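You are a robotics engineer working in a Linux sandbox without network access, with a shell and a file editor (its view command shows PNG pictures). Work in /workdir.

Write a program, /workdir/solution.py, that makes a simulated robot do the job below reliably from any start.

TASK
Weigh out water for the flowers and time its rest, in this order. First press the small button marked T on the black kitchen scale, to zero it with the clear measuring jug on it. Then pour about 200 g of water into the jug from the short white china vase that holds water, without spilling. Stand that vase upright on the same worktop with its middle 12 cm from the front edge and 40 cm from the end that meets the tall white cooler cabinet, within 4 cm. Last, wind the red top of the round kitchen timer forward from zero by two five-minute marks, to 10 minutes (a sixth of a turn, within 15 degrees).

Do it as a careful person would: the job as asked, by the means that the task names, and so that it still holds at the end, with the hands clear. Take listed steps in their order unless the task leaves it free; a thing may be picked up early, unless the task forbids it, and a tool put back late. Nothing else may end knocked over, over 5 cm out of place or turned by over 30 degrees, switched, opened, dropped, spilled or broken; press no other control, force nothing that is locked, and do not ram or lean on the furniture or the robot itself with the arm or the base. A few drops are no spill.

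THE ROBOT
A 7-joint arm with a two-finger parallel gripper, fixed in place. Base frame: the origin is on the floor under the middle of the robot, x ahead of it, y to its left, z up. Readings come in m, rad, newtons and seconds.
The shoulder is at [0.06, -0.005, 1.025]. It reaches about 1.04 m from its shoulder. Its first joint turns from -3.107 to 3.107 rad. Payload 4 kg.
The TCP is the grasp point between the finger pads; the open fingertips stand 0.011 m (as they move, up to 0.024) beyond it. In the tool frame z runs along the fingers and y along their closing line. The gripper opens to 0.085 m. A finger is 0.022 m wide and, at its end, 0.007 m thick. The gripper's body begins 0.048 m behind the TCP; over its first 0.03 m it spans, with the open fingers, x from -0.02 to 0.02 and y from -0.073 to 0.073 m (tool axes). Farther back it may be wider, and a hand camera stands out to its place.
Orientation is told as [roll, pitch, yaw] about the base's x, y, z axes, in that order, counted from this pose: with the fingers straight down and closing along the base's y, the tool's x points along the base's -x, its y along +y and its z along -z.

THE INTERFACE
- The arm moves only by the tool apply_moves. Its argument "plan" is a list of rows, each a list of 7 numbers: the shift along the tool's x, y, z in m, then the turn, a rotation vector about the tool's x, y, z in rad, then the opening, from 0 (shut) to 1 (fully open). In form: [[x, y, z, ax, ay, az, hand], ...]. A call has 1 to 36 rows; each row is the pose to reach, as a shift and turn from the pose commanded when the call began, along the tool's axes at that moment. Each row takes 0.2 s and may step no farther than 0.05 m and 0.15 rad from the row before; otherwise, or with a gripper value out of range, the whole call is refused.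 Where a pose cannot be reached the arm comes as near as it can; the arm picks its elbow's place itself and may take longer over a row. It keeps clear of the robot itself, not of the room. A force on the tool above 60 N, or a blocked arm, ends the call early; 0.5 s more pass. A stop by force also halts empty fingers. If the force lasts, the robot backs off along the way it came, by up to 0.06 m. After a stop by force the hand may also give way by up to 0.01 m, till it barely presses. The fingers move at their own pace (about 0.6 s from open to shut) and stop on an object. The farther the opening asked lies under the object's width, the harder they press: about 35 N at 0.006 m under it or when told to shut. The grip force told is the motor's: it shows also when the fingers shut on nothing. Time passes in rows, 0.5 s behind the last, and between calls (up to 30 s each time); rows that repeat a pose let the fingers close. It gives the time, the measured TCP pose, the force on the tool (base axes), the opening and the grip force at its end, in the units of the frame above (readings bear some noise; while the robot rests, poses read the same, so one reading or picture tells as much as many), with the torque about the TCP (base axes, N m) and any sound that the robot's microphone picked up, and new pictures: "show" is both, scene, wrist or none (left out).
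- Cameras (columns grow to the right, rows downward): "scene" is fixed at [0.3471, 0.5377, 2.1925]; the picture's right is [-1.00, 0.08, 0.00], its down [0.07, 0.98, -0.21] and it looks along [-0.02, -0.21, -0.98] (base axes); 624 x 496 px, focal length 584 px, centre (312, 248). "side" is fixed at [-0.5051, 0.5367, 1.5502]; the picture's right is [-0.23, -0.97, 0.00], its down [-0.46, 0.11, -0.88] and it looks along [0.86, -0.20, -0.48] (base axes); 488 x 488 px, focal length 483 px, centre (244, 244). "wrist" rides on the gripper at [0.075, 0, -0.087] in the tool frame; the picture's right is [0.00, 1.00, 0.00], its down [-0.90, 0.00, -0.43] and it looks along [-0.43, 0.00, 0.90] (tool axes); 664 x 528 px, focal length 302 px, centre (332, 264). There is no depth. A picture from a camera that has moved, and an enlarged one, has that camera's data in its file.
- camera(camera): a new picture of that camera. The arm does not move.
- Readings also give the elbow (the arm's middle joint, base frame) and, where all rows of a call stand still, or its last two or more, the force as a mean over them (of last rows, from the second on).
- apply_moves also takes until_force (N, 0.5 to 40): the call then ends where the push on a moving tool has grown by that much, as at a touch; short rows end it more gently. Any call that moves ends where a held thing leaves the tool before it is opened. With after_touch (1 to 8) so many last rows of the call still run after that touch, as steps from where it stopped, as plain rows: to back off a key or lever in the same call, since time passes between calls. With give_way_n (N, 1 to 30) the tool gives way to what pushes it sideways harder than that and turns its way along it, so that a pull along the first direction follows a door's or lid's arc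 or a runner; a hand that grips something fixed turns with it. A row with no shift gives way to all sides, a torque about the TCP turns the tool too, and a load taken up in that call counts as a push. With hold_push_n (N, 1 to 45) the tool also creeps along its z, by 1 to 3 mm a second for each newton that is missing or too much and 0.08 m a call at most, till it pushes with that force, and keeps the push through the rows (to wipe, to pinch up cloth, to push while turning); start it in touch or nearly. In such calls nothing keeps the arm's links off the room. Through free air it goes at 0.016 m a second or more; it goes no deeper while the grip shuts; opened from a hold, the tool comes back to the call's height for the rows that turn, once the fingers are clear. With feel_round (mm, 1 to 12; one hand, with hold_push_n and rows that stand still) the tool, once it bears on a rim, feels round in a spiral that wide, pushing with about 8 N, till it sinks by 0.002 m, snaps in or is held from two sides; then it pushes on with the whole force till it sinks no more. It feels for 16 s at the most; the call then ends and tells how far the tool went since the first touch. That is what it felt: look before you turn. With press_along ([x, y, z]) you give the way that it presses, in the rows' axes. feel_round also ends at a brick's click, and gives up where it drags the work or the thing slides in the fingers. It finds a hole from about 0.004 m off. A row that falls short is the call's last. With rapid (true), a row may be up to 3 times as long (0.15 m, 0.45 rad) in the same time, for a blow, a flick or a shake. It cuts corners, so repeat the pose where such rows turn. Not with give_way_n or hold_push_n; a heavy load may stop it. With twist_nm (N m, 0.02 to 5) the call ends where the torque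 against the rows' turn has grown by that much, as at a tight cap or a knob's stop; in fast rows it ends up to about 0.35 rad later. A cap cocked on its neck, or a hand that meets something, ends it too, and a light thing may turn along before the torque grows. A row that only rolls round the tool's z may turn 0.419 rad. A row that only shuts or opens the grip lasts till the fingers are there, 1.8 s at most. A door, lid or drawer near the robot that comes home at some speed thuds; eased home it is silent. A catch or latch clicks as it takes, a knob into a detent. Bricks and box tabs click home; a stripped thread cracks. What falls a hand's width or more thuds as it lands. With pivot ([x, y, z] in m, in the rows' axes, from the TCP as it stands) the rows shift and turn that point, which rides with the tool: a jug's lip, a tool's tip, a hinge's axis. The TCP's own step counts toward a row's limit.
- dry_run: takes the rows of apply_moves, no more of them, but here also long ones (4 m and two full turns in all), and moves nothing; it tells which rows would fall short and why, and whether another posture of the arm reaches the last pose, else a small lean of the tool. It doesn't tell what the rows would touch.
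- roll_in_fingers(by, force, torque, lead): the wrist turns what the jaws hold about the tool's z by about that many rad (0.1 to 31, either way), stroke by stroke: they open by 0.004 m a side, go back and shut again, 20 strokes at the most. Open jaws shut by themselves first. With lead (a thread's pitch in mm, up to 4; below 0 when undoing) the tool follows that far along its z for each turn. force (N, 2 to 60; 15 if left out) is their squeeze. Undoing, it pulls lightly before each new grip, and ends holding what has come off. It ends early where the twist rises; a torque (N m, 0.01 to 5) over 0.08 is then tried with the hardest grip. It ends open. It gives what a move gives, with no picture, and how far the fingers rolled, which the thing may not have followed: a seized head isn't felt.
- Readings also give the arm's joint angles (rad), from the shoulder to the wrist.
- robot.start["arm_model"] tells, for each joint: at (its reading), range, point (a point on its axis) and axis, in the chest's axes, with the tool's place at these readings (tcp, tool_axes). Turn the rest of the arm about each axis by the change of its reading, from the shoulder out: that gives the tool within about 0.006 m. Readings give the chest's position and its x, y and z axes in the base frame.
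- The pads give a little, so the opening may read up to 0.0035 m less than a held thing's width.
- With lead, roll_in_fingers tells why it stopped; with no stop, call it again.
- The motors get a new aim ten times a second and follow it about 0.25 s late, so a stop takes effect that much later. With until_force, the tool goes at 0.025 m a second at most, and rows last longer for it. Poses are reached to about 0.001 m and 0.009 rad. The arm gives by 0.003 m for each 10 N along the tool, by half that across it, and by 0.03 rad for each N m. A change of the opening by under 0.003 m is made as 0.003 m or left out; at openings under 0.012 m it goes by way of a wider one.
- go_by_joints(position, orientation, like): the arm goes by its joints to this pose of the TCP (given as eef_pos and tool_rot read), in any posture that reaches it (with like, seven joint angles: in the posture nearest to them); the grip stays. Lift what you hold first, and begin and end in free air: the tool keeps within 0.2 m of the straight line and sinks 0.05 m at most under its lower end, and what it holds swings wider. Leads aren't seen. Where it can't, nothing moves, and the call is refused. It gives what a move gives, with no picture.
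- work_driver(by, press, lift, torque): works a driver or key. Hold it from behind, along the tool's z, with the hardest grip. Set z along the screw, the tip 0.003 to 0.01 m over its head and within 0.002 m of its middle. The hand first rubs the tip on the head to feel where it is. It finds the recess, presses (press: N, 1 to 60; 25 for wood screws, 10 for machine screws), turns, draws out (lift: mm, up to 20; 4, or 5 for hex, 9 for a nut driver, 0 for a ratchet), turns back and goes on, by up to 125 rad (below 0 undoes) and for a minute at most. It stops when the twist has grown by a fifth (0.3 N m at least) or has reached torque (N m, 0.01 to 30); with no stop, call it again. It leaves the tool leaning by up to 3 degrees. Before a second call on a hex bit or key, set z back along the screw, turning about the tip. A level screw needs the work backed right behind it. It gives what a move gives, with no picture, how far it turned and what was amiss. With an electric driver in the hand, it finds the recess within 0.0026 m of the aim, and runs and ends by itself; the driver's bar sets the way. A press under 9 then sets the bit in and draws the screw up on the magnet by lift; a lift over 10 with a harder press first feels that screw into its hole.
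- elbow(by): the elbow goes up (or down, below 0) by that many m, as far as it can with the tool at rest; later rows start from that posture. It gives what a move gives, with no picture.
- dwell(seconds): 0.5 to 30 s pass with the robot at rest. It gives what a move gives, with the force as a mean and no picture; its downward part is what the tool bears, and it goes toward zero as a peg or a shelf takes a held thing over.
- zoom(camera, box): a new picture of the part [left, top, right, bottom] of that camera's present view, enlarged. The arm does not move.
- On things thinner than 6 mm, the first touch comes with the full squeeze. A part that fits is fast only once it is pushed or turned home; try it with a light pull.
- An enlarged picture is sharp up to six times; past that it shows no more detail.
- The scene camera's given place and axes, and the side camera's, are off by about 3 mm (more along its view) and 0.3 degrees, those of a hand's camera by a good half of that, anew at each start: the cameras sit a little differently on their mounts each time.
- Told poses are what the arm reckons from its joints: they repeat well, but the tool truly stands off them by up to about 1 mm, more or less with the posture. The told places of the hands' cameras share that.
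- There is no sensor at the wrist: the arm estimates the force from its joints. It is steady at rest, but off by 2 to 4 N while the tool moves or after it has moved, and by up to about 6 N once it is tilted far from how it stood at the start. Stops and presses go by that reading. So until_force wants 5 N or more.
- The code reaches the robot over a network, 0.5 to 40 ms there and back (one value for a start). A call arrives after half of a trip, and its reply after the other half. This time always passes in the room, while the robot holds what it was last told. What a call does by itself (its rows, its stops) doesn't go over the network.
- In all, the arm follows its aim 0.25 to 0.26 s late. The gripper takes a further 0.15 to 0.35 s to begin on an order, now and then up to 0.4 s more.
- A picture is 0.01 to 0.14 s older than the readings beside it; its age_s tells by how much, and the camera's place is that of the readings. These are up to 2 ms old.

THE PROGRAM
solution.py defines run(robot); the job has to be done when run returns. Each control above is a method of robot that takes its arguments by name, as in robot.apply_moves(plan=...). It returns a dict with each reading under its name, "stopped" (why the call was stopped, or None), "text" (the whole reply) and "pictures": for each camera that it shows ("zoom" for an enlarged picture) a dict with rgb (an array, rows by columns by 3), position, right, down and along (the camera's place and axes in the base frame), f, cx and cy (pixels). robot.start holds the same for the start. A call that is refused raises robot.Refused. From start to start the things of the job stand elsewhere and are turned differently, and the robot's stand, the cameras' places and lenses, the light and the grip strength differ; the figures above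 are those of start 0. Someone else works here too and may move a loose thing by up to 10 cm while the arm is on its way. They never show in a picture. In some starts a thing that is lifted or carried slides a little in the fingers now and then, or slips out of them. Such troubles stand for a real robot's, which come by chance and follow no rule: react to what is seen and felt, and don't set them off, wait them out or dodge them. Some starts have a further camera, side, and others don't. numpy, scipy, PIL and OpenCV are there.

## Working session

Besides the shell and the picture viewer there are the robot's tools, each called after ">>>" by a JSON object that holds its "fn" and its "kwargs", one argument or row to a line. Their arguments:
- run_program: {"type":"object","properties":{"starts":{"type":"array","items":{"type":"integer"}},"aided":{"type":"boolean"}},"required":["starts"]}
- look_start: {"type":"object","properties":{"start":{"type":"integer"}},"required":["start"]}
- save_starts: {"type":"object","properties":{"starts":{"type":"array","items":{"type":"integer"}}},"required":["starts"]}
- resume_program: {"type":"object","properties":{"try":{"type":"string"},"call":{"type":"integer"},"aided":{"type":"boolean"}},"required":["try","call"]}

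Start 0 reads:
time_s: 0.0
eef_pos: [0.4826, -0.1244, 1.1294]
tool_rot: [0.0, 0.0, 0.0]
ft_force: [0.0, 0.0, 0.0]
wrist_torque: [0.0, 0.0, 0.0]
grip_width: 0.0853
gripper_force: 0.0
joint angles: [-0.024, 0.309, 0.396, 1.236, -0.117, 1.618, -2.744]
elbow: [0.19, -0.009, 1.4253]
chest position: [-0.0001, 0.0, 1.0249]
chest axes: [[1.0, 0.0, 0.0], [0.0, 1.0, 0.0], [0.0, 0.0, 1.0]]
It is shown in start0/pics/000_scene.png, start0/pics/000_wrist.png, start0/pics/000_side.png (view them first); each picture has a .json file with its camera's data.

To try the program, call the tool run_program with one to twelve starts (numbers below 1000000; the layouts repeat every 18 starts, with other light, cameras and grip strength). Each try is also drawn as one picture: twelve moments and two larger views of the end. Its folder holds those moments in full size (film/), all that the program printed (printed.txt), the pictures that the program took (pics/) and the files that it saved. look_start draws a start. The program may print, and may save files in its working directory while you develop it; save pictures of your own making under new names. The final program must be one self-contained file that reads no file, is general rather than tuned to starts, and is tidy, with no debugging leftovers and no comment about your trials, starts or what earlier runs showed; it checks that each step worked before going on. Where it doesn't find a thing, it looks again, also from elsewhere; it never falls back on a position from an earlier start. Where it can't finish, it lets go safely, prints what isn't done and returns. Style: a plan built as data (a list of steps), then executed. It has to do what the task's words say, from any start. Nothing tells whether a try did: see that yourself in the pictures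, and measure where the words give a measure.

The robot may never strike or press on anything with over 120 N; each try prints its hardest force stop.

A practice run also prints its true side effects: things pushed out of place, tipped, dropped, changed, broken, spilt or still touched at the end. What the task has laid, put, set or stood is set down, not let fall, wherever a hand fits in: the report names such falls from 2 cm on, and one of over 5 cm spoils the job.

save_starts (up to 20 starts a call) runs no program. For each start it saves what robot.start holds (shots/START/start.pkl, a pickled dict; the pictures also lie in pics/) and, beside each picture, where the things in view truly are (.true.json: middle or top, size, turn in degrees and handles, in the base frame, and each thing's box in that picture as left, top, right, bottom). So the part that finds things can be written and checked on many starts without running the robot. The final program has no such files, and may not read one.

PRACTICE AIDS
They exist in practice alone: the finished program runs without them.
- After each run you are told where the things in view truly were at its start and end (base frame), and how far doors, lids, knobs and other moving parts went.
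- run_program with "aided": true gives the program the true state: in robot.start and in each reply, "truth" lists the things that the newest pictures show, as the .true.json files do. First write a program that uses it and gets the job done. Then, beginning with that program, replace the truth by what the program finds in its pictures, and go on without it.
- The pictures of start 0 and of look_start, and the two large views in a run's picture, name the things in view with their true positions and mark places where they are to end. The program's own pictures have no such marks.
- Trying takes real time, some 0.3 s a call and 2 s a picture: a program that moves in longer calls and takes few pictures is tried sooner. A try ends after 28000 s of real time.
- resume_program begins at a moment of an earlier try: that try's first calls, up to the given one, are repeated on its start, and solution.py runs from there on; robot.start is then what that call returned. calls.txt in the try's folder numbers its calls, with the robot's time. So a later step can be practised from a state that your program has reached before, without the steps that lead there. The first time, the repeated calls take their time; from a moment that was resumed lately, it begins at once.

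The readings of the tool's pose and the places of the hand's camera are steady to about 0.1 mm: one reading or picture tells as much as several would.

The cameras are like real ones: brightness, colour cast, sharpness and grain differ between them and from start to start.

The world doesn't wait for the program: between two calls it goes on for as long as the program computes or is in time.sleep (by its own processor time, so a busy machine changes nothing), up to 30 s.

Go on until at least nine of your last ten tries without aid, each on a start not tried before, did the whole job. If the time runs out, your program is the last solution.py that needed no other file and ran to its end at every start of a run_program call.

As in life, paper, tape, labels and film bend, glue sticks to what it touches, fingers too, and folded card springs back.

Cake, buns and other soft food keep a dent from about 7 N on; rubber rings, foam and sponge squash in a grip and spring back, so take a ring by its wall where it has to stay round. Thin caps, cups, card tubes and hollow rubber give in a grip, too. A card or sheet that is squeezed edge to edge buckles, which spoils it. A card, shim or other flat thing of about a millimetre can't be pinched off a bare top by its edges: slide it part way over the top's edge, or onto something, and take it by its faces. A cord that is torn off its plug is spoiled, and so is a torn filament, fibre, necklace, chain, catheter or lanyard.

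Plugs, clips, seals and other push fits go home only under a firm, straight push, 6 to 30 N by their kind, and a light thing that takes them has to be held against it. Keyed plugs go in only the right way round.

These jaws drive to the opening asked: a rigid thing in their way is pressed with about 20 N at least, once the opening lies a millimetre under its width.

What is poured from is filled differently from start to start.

```bash
cd /workdir; ls -laR . | head -50; cat start0/pics/*.json; nproc; free -g; python3 -c "import numpy, scipy, cv2, PIL; print(numpy.__version__, scipy.__version__, cv2.__version__, PIL.__version__)"
```

```text
.:
total 16
drwxr-xr-x  4 agent agent 4096 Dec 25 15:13 .
drwxr-xr-x 22 root  root  4096 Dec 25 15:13 ..
drwxr-xr-x  2 agent agent 4096 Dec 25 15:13 pics
drwxr-xr-x  3 agent agent 4096 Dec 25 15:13 start0

./pics:
total 8
drwxr-xr-x 2 agent agent 4096 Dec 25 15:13 .
drwxr-xr-x 4 agent agent 4096 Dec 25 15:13 ..

./start0:
total 12
drwxr-xr-x 3 agent agent 4096 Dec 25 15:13 .
drwxr-xr-x 4 agent agent 4096 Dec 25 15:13 ..
drwxr-xr-x 2 agent agent 4096 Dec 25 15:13 pics

./start0/pics:
total 1168
drwxr-xr-x 2 agent agent   4096 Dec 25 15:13 .
drwxr-xr-x 3 agent agent   4096 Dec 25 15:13 ..
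-rw-r--r-- 1 agent agent    197 Jan  1  1970 000_scene.json
-rw-r--r-- 1 agent agent 384746 Jan  1  1970 000_scene.png
-rw-r--r-- 1 agent agent    199 Jan  1  1970 000_side.json
-rw-r--r-- 1 agent agent 338801 Jan  1  1970 000_side.png
-rw-r--r-- 1 agent agent    197 Jan  1  1970 000_wrist.json
-rw-r--r-- 1 agent agent 447605 Jan  1  1970 000_wrist.png
{"position": [0.3471, 0.5377, 2.1925], "right": [-0.9971, 0.0763, 0.0], "down": [0.0746, 0.9751, -0.2087], "along": [-0.0159, -0.2081, -0.978], "f": 584.1, "cx": 312.0, "cy": 248.0, "age_s": 0.101}{"position": [-0.5051, 0.5367, 1.5502], "right": [-0.228, -0.9737, 0.0], "down": [-0.4629, 0.1084, -0.8797], "along": [0.8566, -0.2006, -0.4754], "f": 482.9, "cx": 244.0, "cy": 244.0, "age_s": 0.106}{"position": [0.4075, -0.1243, 1.2172], "right": [0.0007, 1.0, -0.0001], "down": [0.9029, -0.0006, 0.4301], "along": [0.4301, -0.0004, -0.9029], "f": 302.1, "cx": 332.0, "cy": 264.0, "age_s": 0.11}2
               total        used        free      shared  buff/cache   available
Mem:               3           0           3           0           0           3
Swap:              0           0           0
2.3.5 1.16.1 4.12.0 12.3.0
```

View /workdir/start0/pics/000_scene.png

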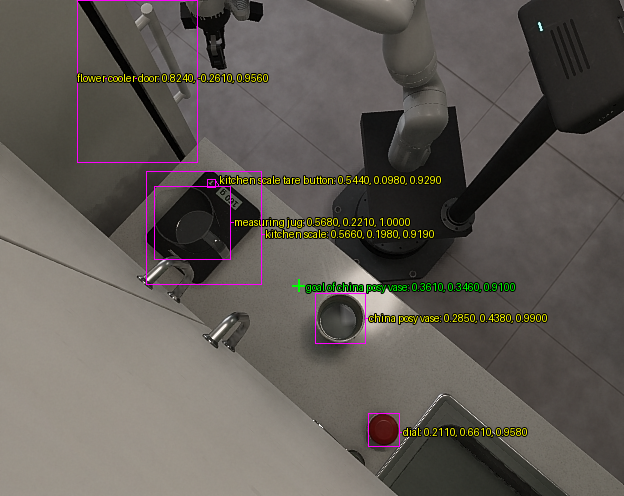

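View /workdir/start0/pics/000_wrist.png

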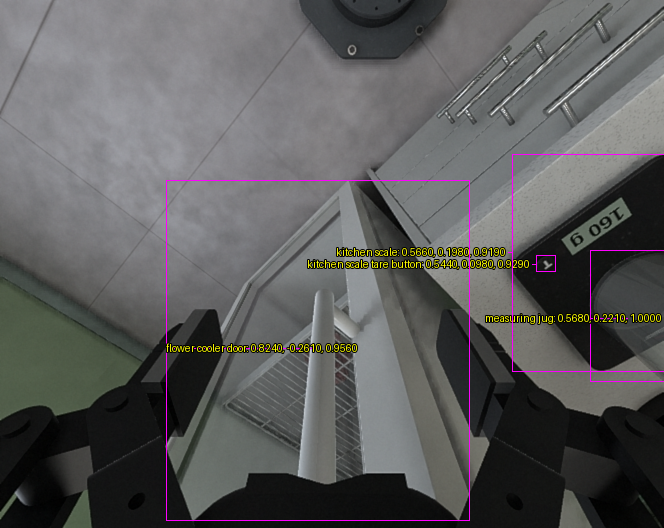

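View /workdir/start0/pics/000_side.png

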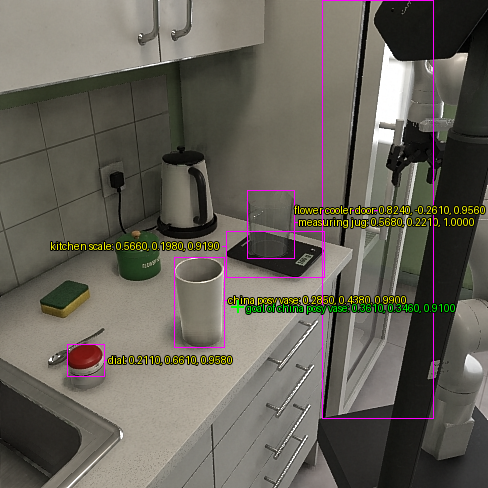

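>>> {"fn": "save_starts", "kwargs": {
  "starts": [0,1,2,3,4,5,6,7,8,9,10,11,12,13,14,15,16,17]
}}

```text
shots/0: start.pkl, pics/000_scene.true.json, pics/000_wrist.true.json, pics/000_side.true.json
shots/1: start.pkl, pics/000_scene.true.json, pics/000_wrist.true.json, pics/000_side.true.json
shots/2: start.pkl, pics/000_scene.true.json, pics/000_wrist.true.json, pics/000_side.true.json
shots/3: start.pkl, pics/000_scene.true.json, pics/000_wrist.true.json, pics/000_side.true.json
shots/4: start.pkl, pics/000_scene.true.json, pics/000_wrist.true.json, pics/000_side.true.json
shots/5: start.pkl, pics/000_scene.true.json, pics/000_wrist.true.json, pics/000_side.true.json
shots/6: start.pkl, pics/000_scene.true.json, pics/000_wrist.true.json, pics/000_side.true.json
shots/7: start.pkl, pics/000_scene.true.json, pics/000_wrist.true.json, pics/000_side.true.json
shots/8: start.pkl, pics/000_scene.true.json, pics/000_wrist.true.json, pics/000_side.true.json
shots/9: start.pkl, pics/000_scene.true.json, pics/000_wrist.true.json, pics/000_side.true.json
shots/10: start.pkl, pics/000_scene.true.json, pics/000_wrist.true.json, pics/000_side.true.json
shots/11: start.pkl, pics/000_scene.true.json, pics/000_wrist.true.json, pics/000_side.true.json
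shots/12: start.pkl, pics/000_scene.true.json, pics/000_wrist.true.json, pics/000_side.true.json
shots/13: start.pkl, pics/000_scene.true.json, pics/000_wrist.true.json, pics/000_side.true.json
shots/14: start.pkl, pics/000_scene.true.json, pics/000_wrist.true.json, pics/000_side.true.json
shots/15: start.pkl, pics/000_scene.true.json, pics/000_wrist.true.json, pics/000_side.true.json
shots/16: start.pkl, pics/000_scene.true.json, pics/000_wrist.true.json, pics/000_side.true.json
shots/17: start.pkl, pics/000_scene.true.json, pics/000_wrist.true.json, pics/000_side.true.json
```

```bash
cd /workdir; ls shots/0 shots/0/pics; cat shots/0/pics/*.true.json; python3 -c "
import pickle
s=pickle.load(open('shots/0/start.pkl','rb'))
for k,v in s.items():
    if k=='pictures':
        for c,p in v.items(): print(c,{a:(b if a!='rgb' else b.shape) for a,b in p.items()})
    else: print(k,repr(v))
"
```

```text
shots/0:
pics
start.pkl

shots/0/pics:
000_scene.json
000_scene.png
000_scene.true.json
000_side.json
000_side.png
000_side.true.json
000_wrist.json
000_wrist.png
000_wrist.true.json
{"time_s": 0.0, "things": [{"name": "kitchen scale tare button", "centre": [0.544, 0.098, 0.929], "handles": [[0.544, 0.098, 0.931]], "moves": "slides", "axis": [0.0, 0.0, -1.0], "now": -0.0, "shut_open": [0.0, 0.002], "box": [207, 179, 215, 187]}, {"name": "china posy vase", "centre": [0.285, 0.438, 0.99], "size": [0.096, 0.094, 0.16], "yaw": -177.0, "tilt": 0, "foot_top_z": [0.91, 1.07], "box": [315, 293, 365, 343]}, {"name": "measuring jug", "centre": [0.568, 0.221, 1.0], "size": [0.173, 0.12, 0.145], "yaw": 135.0, "tilt": 0, "foot_top_z": [0.928, 1.073], "handles": [[0.511, 0.278, 1.008]], "box": [154, 186, 230, 259]}, {"name": "dial", "centre": [0.211, 0.661, 0.958], "moves": "turns", "axis":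 [0.0, 0.0, -1.0], "pivot": [0.211, 0.661, 0.949], "now": 0.0, "shut_open": [0.0, 355.0], "box": [368, 413, 399, 446]}, {"name": "kitchen scale", "centre": [0.566, 0.198, 0.919], "size": [0.17, 0.22, 0.018], "yaw": -45.0, "tilt": 0, "foot_top_z": [0.91, 0.928], "box": [146, 171, 261, 284]}, {"name": "flower cooler door", "centre": [0.824, -0.261, 0.956], "handles": [[0.596, -0.132, 1.08]], "moves": "turns", "axis": [0.0, 0.0, 1.0], "pivot": [1.03, -0.467, 0.955], "now": 0.0, "shut_open": [0.0, 112.0], "box": [77, 0, 197, 162]}]}{"time_s": 0.0, "things": [{"name": "kitchen scale tare button", "centre": [0.544, 0.098, 0.929], "handles": [[0.544, 0.098, 0.931]], "moves": "slides", "axis": [0.0, 0.0, -1.0], "now": -0.0, "shut_open": [0.0, 0.002]}, {"name": "china posy vase", "centre": [0.285, 0.438, 0.99], "size": [0.096, 0.094, 0.16], "yaw": -177.0, "tilt": 0, "foot_top_z": [0.91, 1.07], "box": [174, 257, 224, 347]}, {"name": "measuring jug", "centre": [0.568, 0.221, 1.0], "size": [0.173, 0.12, 0.145], "yaw": 135.0, "tilt": 0, "foot_top_z": [0.928, 1.073], "handles": [[0.511, 0.278, 1.008]], "box": [247, 190, 294, 258]}, {"name": "dial", "centre": [0.211, 0.661, 0.958], "moves": "turns", "axis": [0.0, 0.0, -1.0], "pivot": [0.211, 0.661, 0.949], "now": 0.0, "shut_open": [0.0, 355.0], "box": [67, 344, 104, 376]}, {"name": "kitchen scale", "centre": [0.566, 0.198, 0.919], "size": [0.17, 0.22, 0.018], "yaw": -45.0, "tilt": 0, "foot_top_z": [0.91, 0.928], "box": [226, 231, 324, 277]}, {"name": "flower cooler door", "centre": [0.824, -0.261, 0.956], "handles": [[0.596, -0.132, 1.08]], "moves": "turns", "axis": [0.0, 0.0, 1.0], "pivot": [1.03, -0.467, 0.955], "now": 0.0, "shut_open": [0.0, 112.0], "box": [322, 0, 433, 418]}]}{"time_s": 0.0, "things": [{"name": "kitchen scale tare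 button", "centre": [0.544, 0.098, 0.929], "handles": [[0.544, 0.098, 0.931]], "moves": "slides", "axis": [0.0, 0.0, -1.0], "now": -0.0, "shut_open": [0.0, 0.002], "box": [536, 255, 555, 271]}, {"name": "china posy vase", "centre": [0.285, 0.438, 0.99], "size": [0.096, 0.094, 0.16], "yaw": -177.0, "tilt": 0, "foot_top_z": [0.91, 1.07]}, {"name": "measuring jug", "centre": [0.568, 0.221, 1.0], "size": [0.173, 0.12, 0.145], "yaw": 135.0, "tilt": 0, "foot_top_z": [0.928, 1.073], "handles": [[0.511, 0.278, 1.008]], "box": [590, 250, 664, 381]}, {"name": "dial", "centre": [0.211, 0.661, 0.958], "moves": "turns", "axis": [0.0, 0.0, -1.0], "pivot": [0.211, 0.661, 0.949], "now": 0.0, "shut_open": [0.0, 355.0]}, {"name": "kitchen scale", "centre": [0.566, 0.198, 0.919], "size": [0.17, 0.22, 0.018], "yaw": -45.0, "tilt": 0, "foot_top_z": [0.91, 0.928], "box": [512, 154, 664, 371]}, {"name": "flower cooler door", "centre": [0.824, -0.261, 0.956], "handles": [[0.596, -0.132, 1.08]], "moves": "turns", "axis": [0.0, 0.0, 1.0], "pivot": [1.03, -0.467, 0.955], "now": 0.0, "shut_open": [0.0, 112.0], "box": [166, 180, 469, 520]}]}stopped None
text 'time_s: 0.0\neef_pos: [0.4826, -0.1244, 1.1294]\ntool_rot: [0.0, 0.0, 0.0]\nft_force: [0.0, 0.0, 0.0]\nwrist_torque: [0.0, 0.0, 0.0]\ngrip_width: 0.0853\ngripper_force: 0.0\njoint angles: [-0.024, 0.309, 0.396, 1.236, -0.117, 1.618, -2.744]\nelbow: [0.19, -0.009, 1.4253]\nchest position: [-0.0001, 0.0, 1.0249]\nchest axes: [[1.0, 0.0, 0.0], [0.0, 1.0, 0.0], [0.0, 0.0, 1.0]]'
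time_s 0.0
eef_pos [0.4826, -0.1244, 1.1294]
tool_rot [0.0, 0.0, 0.0]
ft_force [0.0, 0.0, 0.0]
wrist_torque [0.0, 0.0, 0.0]
grip_width 0.0853
gripper_force 0.0
joint angles [-0.024, 0.309, 0.396, 1.236, -0.117, 1.618, -2.744]
elbow [0.19, -0.009, 1.4253]
chest position [-0.0001, 0.0, 1.0249]
chest axes [[1.0, 0.0, 0.0], [0.0, 1.0, 0.0], [0.0, 0.0, 1.0]]
scene {'position': array([0.3471, 0.5377, 2.1925]), 'right': array([-0.9971,  0.0763,  0.    ]), 'down': array([ 0.0746,  0.9751, -0.2087]), 'along': array([-0.0159, -0.2081, -0.978 ]), 'f': 584.1, 'cx': 312.0, 'cy': 248.0, 'age_s': 0.101, 'rgb': (496, 624, 3)}
wrist {'position': array([ 0.4075, -0.1243,  1.2172]), 'right': array([ 7.e-04,  1.e+00, -1.e-04]), 'down': array([ 9.029e-01, -6.000e-04,  4.301e-01]), 'along': array([ 4.301e-01, -4.000e-04, -9.029e-01]), 'f': 302.1, 'cx': 332.0, 'cy': 264.0, 'age_s': 0.11, 'rgb': (528, 664, 3)}
side {'position': array([-0.5051,  0.5367,  1.5502]), 'right': array([-0.228 , -0.9737,  0.    ]), 'down': array([-0.4629,  0.1084, -0.8797]), 'along': array([ 0.8566, -0.2006, -0.4754]), 'f': 482.9, 'cx': 244.0, 'cy': 244.0, 'age_s': 0.106, 'rgb': (488, 488, 3)}
arm_model {'at': [-0.02426, 0.30927, 0.39584, 1.23657, -0.11781, 1.61757, -2.74401], 'range': [[-3.05433, 3.05433], [-2.19911, 2.19911], [-3.05433, 3.05433], [0.03491, 2.53073], [-3.05433, 3.05433], [-2.04204, 2.04204], [-3.05433, 3.05433]], 'point': [[0.06, 0.0, -0.1284], [0.0599, -0.0054, 0.0], [0.1237, -0.0133, 0.2004], [0.1903, -0.009, 0.4], [0.3847, -0.0838, 0.4091], [0.4823, -0.1246, 0.4141], [0.4824, -0.1245, 0.2467]], 'axis': [[0.0, 0.0, 1.0], [0.0242, 0.9997, 0.0], [-0.3043, 0.0074, -0.9525], [0.3896, 0.9135, -0.1174], [-0.921, 0.3867, -0.0472], [0.3871, 0.922, -0.0001], [-0.0003, 0.0002, 1.0]], 'slides': [False, False,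 False, False, False, False, False], 'tcp': [0.4825, -0.1245, 0.1046], 'tool_axes': [[-1.0, 0.0, -0.0003], [0.0, 1.0, -0.0002], [0.0003, -0.0002, -1.0]]}
```

```bash
cd /workdir; mkdir -p v; cat > mont.py <<'E'
import pickle,sys,numpy as np,cv2
def mont(ims,cols,w=None,labels=None):
    h=max(i.shape[0] for i in ims);ww=max(i.shape[1] for i in ims)
    rows=(len(ims)+cols-1)//cols
    M=np.zeros((rows*h,cols*ww,3),np.uint8)
    for k,i in enumerate(ims):
        i=np.ascontiguousarray(i).copy()
        if i.ndim==2:i=np.dstack([i]*3)
        if labels: cv2.putText(i,str(labels[k]),(5,20),0,0.7,(255,255,0),2)
        M[k//cols*h:k//cols*h+i.shape[0],k%cols*ww:k%cols*ww+i.shape[1]]=i
    if w: M=cv2.resize(M,(w,int(M.shape[0]*w/M.shape[1])),interpolation=cv2.INTER_AREA)
    return M
def save(n,M): cv2.imwrite(n,M[...,::-1])
if __name__=='__main__':
    S=[pickle.load(open(f'shots/{i}/start.pkl','rb')) for i in range(18)]
    for c in ['scene','side','wrist']:
        for h in (0,1):
            ids=[i for i in range(9*h,9*h+9) if c in S[i]['pictures']]
            save(f'v/m_{c}{h}.png',mont([S[i]['pictures'][c]['rgb'] for i in ids],3,labels=ids))
E
python3 mont.py
```

```text
(no output)
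```

View /workdir/v/m_scene0.png

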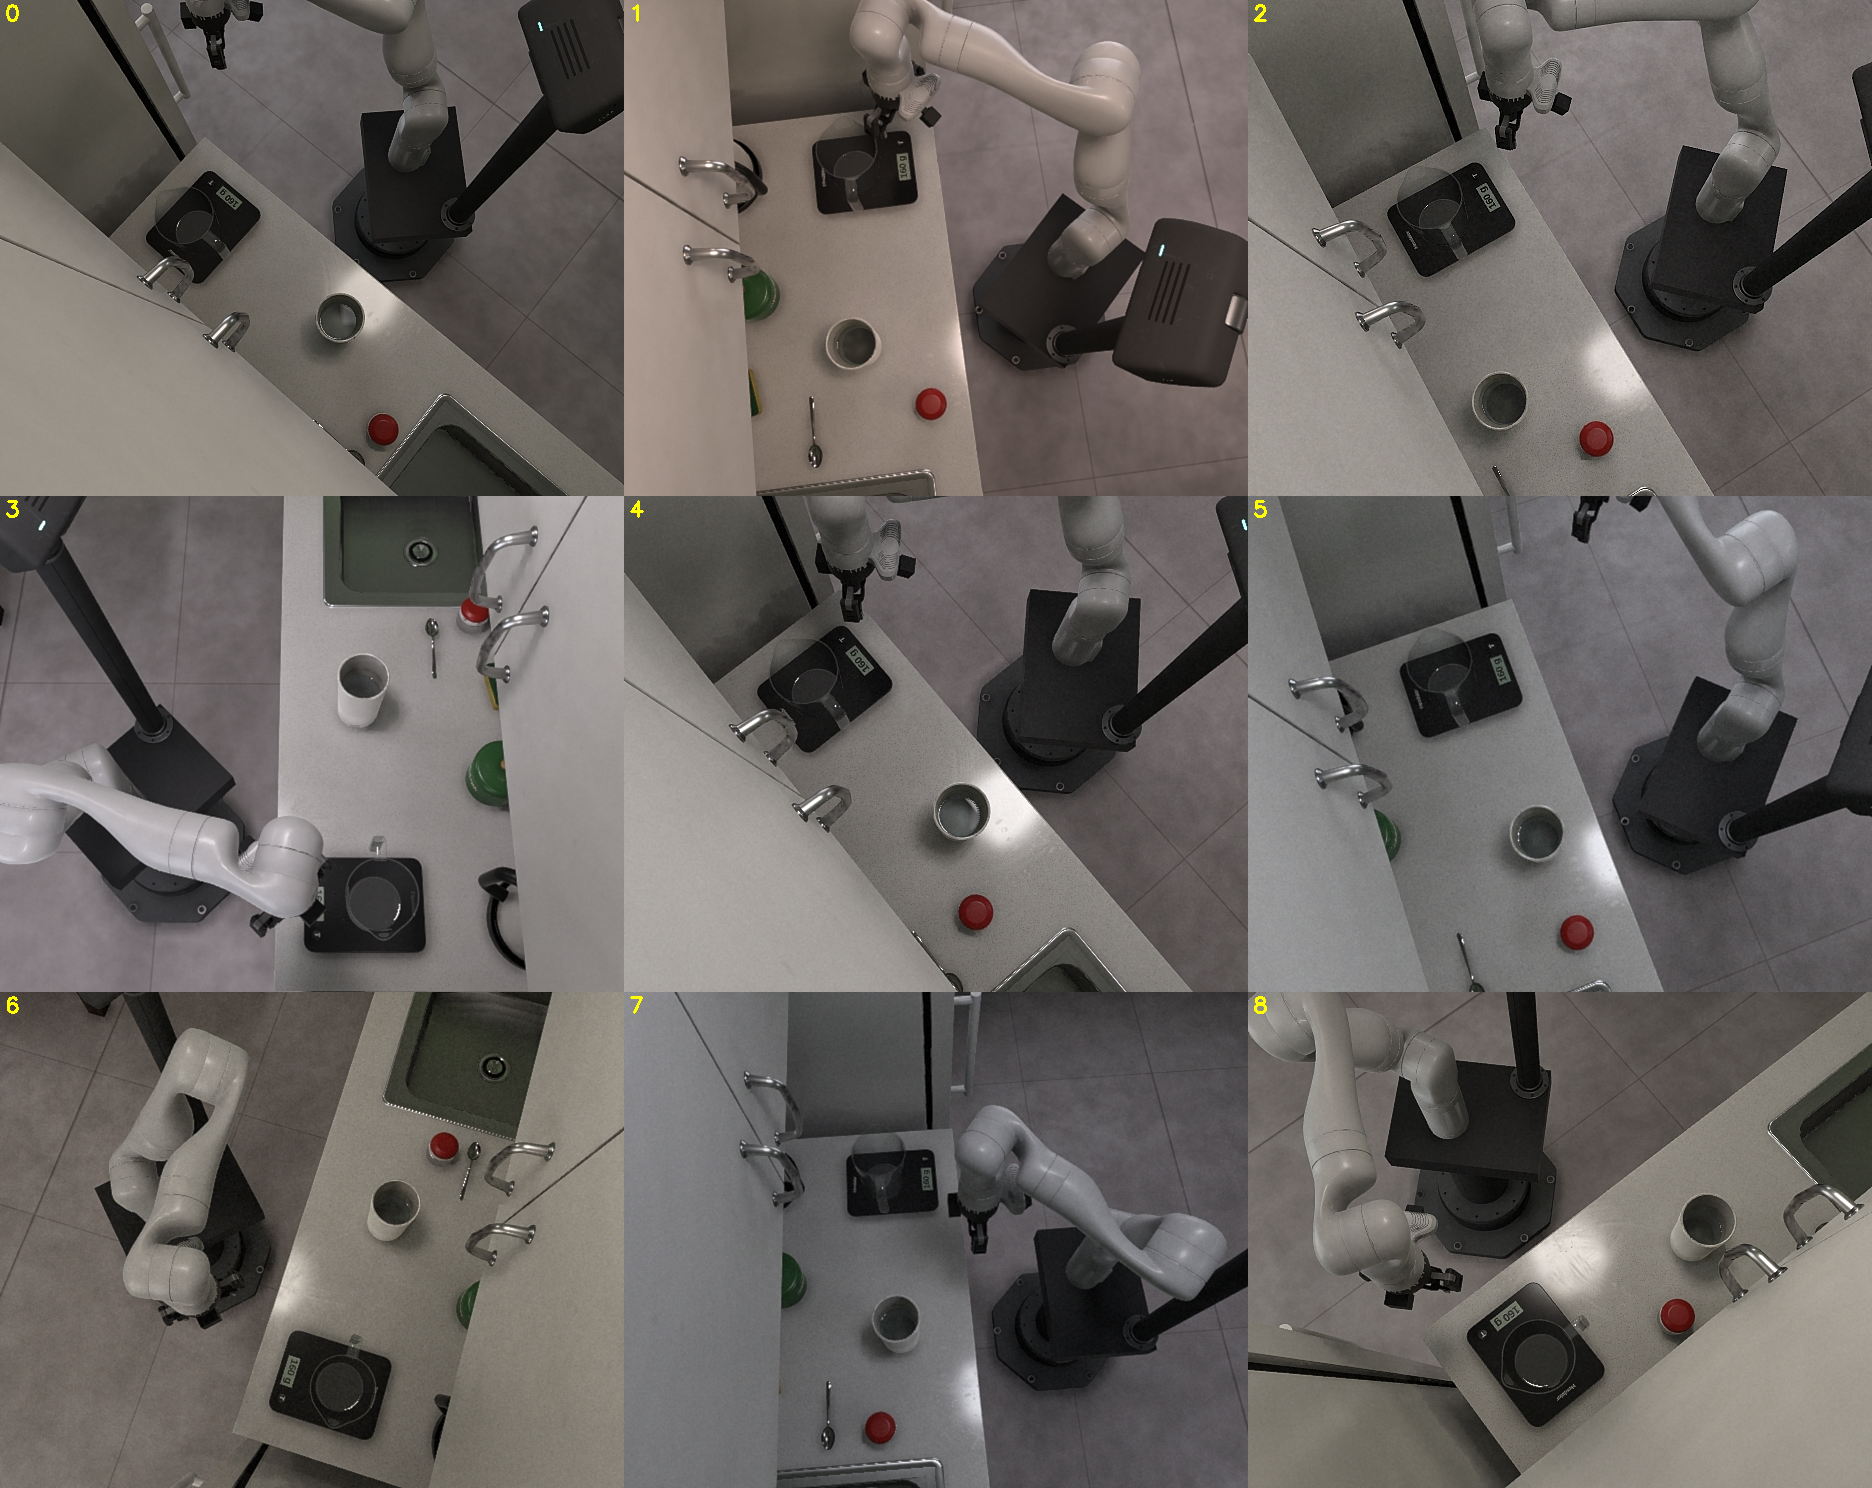

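View /workdir/v/m_scene1.png

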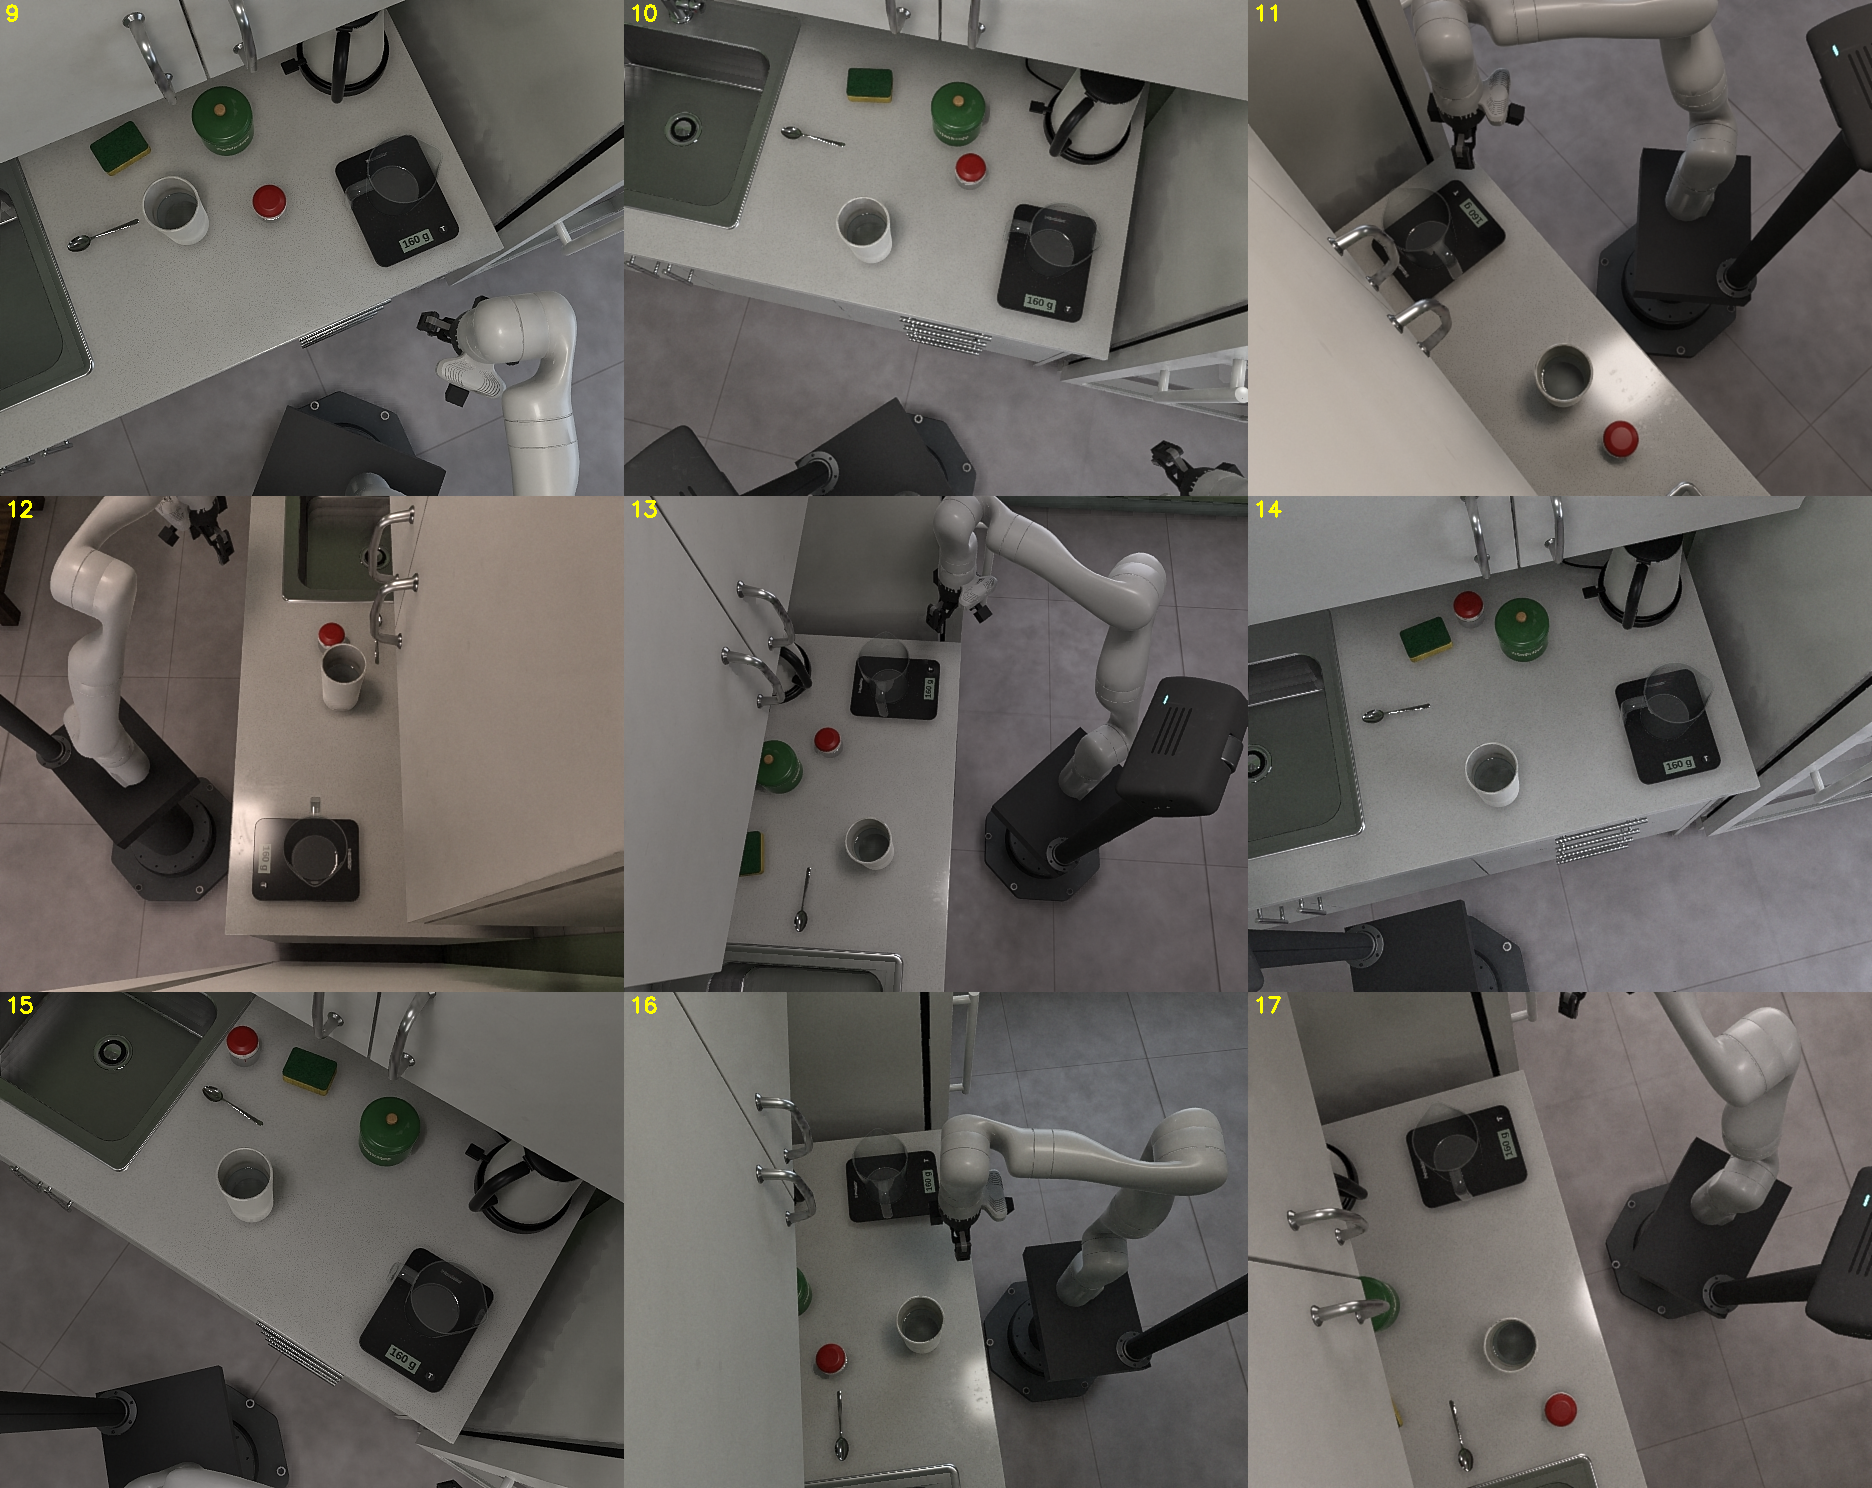

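View /workdir/v/m_side0.png

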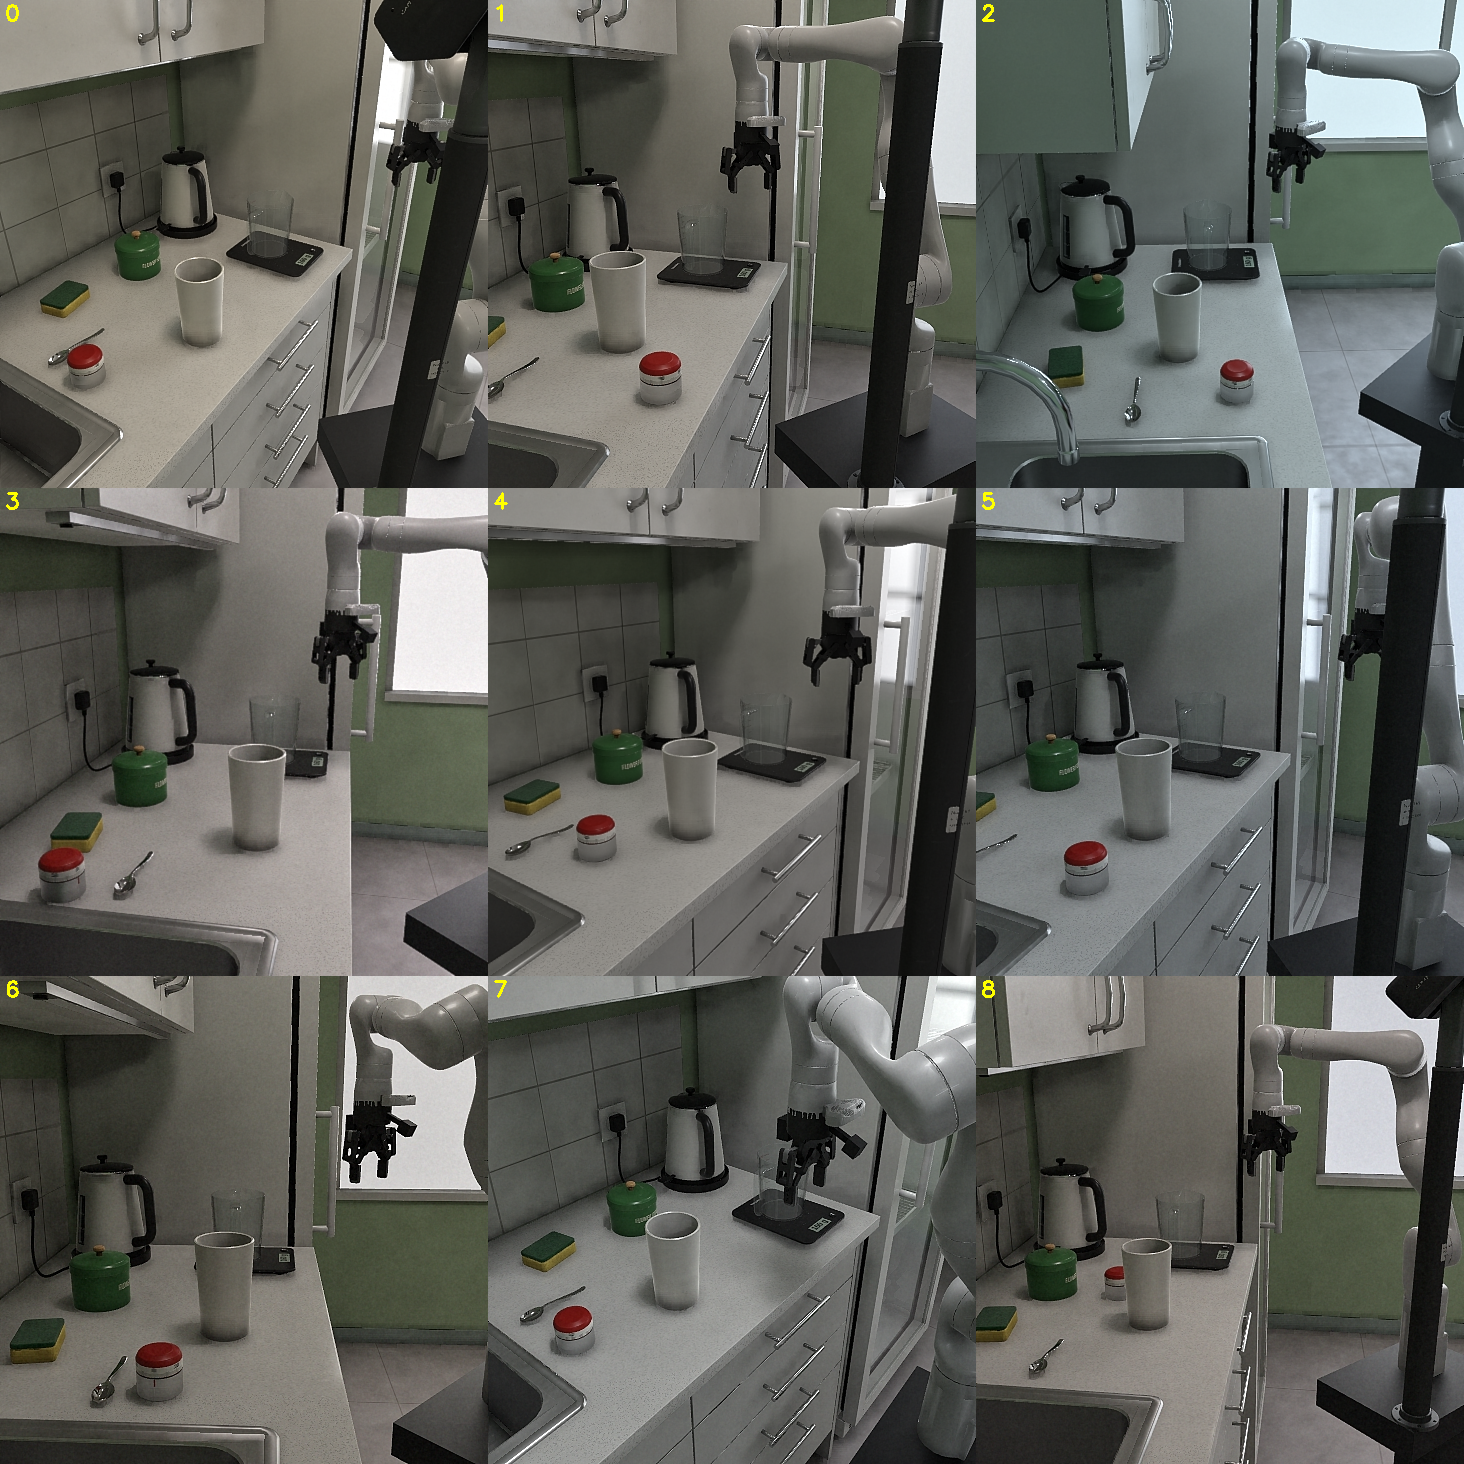

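```bash
cd /workdir; cat > tr.py <<'E'
import json,pickle,glob
def truth(i):
    T={}
    for f in sorted(glob.glob(f'shots/{i}/pics/*.true.json')):
        for t in json.load(open(f))['things']: T.setdefault(t['name'],t)
    return T
def start(i): return pickle.load(open(f'shots/{i}/start.pkl','rb'))
if __name__=='__main__':
  for i in range(18):
    T=truth(i);s=start(i)
    print(i,list(s['pictures']),s['eef_pos'],s['tool_rot'],s['chest position'],s['joint angles'], s['pictures']['scene']['position'],s['pictures']['wrist']['f'])
    for n,t in T.items(): print('    ',n[:14],t['centre'],t.get('size',''),t.get('yaw',''),t.get('handles',''),t.get('pivot',''),t.get('now',''))
E
python3 tr.py
```

```text
0 ['scene', 'wrist', 'side'] [0.4826, -0.1244, 1.1294] [0.0, 0.0, 0.0] [-0.0001, 0.0, 1.0249] [-0.024, 0.309, 0.396, 1.236, -0.117, 1.618, -2.744] [0.3471 0.5377 2.1925] 302.1
     kitchen scale  [0.544, 0.098, 0.929]   [[0.544, 0.098, 0.931]]  -0.0
     china posy vas [0.285, 0.438, 0.99] [0.096, 0.094, 0.16] -177.0   
     measuring jug [0.568, 0.221, 1.0] [0.173, 0.12, 0.145] 135.0 [[0.511, 0.278, 1.008]]  
     dial [0.211, 0.661, 0.958]    [0.211, 0.661, 0.949] 0.0
     kitchen scale [0.566, 0.198, 0.919] [0.17, 0.22, 0.018] -45.0   
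     flower cooler  [0.824, -0.261, 0.956]   [[0.596, -0.132, 1.08]] [1.03, -0.467, 0.955] 0.0
1 ['scene', 'wrist', 'side'] [0.4917, 0.0759, 1.1287] [0.0, 0.0, -0.002] [0.0001, -0.0001, 1.025] [-0.183, 0.347, -0.548, 1.22, 0.178, 1.621, 2.812] [0.1474 0.4027 2.1814] 302.1
     kitchen scale  [0.508, 0.063, 0.929]   [[0.508, 0.063, 0.931]]  -0.0
     china posy vas [0.299, 0.459, 0.99] [0.096, 0.094, 0.16] 110.0   
     measuring jug [0.533, 0.186, 1.0] [0.173, 0.12, 0.145] 135.0 [[0.476, 0.243, 1.008]]  Traceback (most recent call last):
  File "/workdir/tr.py", line 12, in <module>
    for n,t in T.items(): print('    ',n[:14],t['centre'],t.get('size',''),t.get('yaw',''),t.get('handles',''),t.get('pivot',''),t.get('now',''))
                                              ~^^^^^^^^^^
KeyError: 'centre'
```

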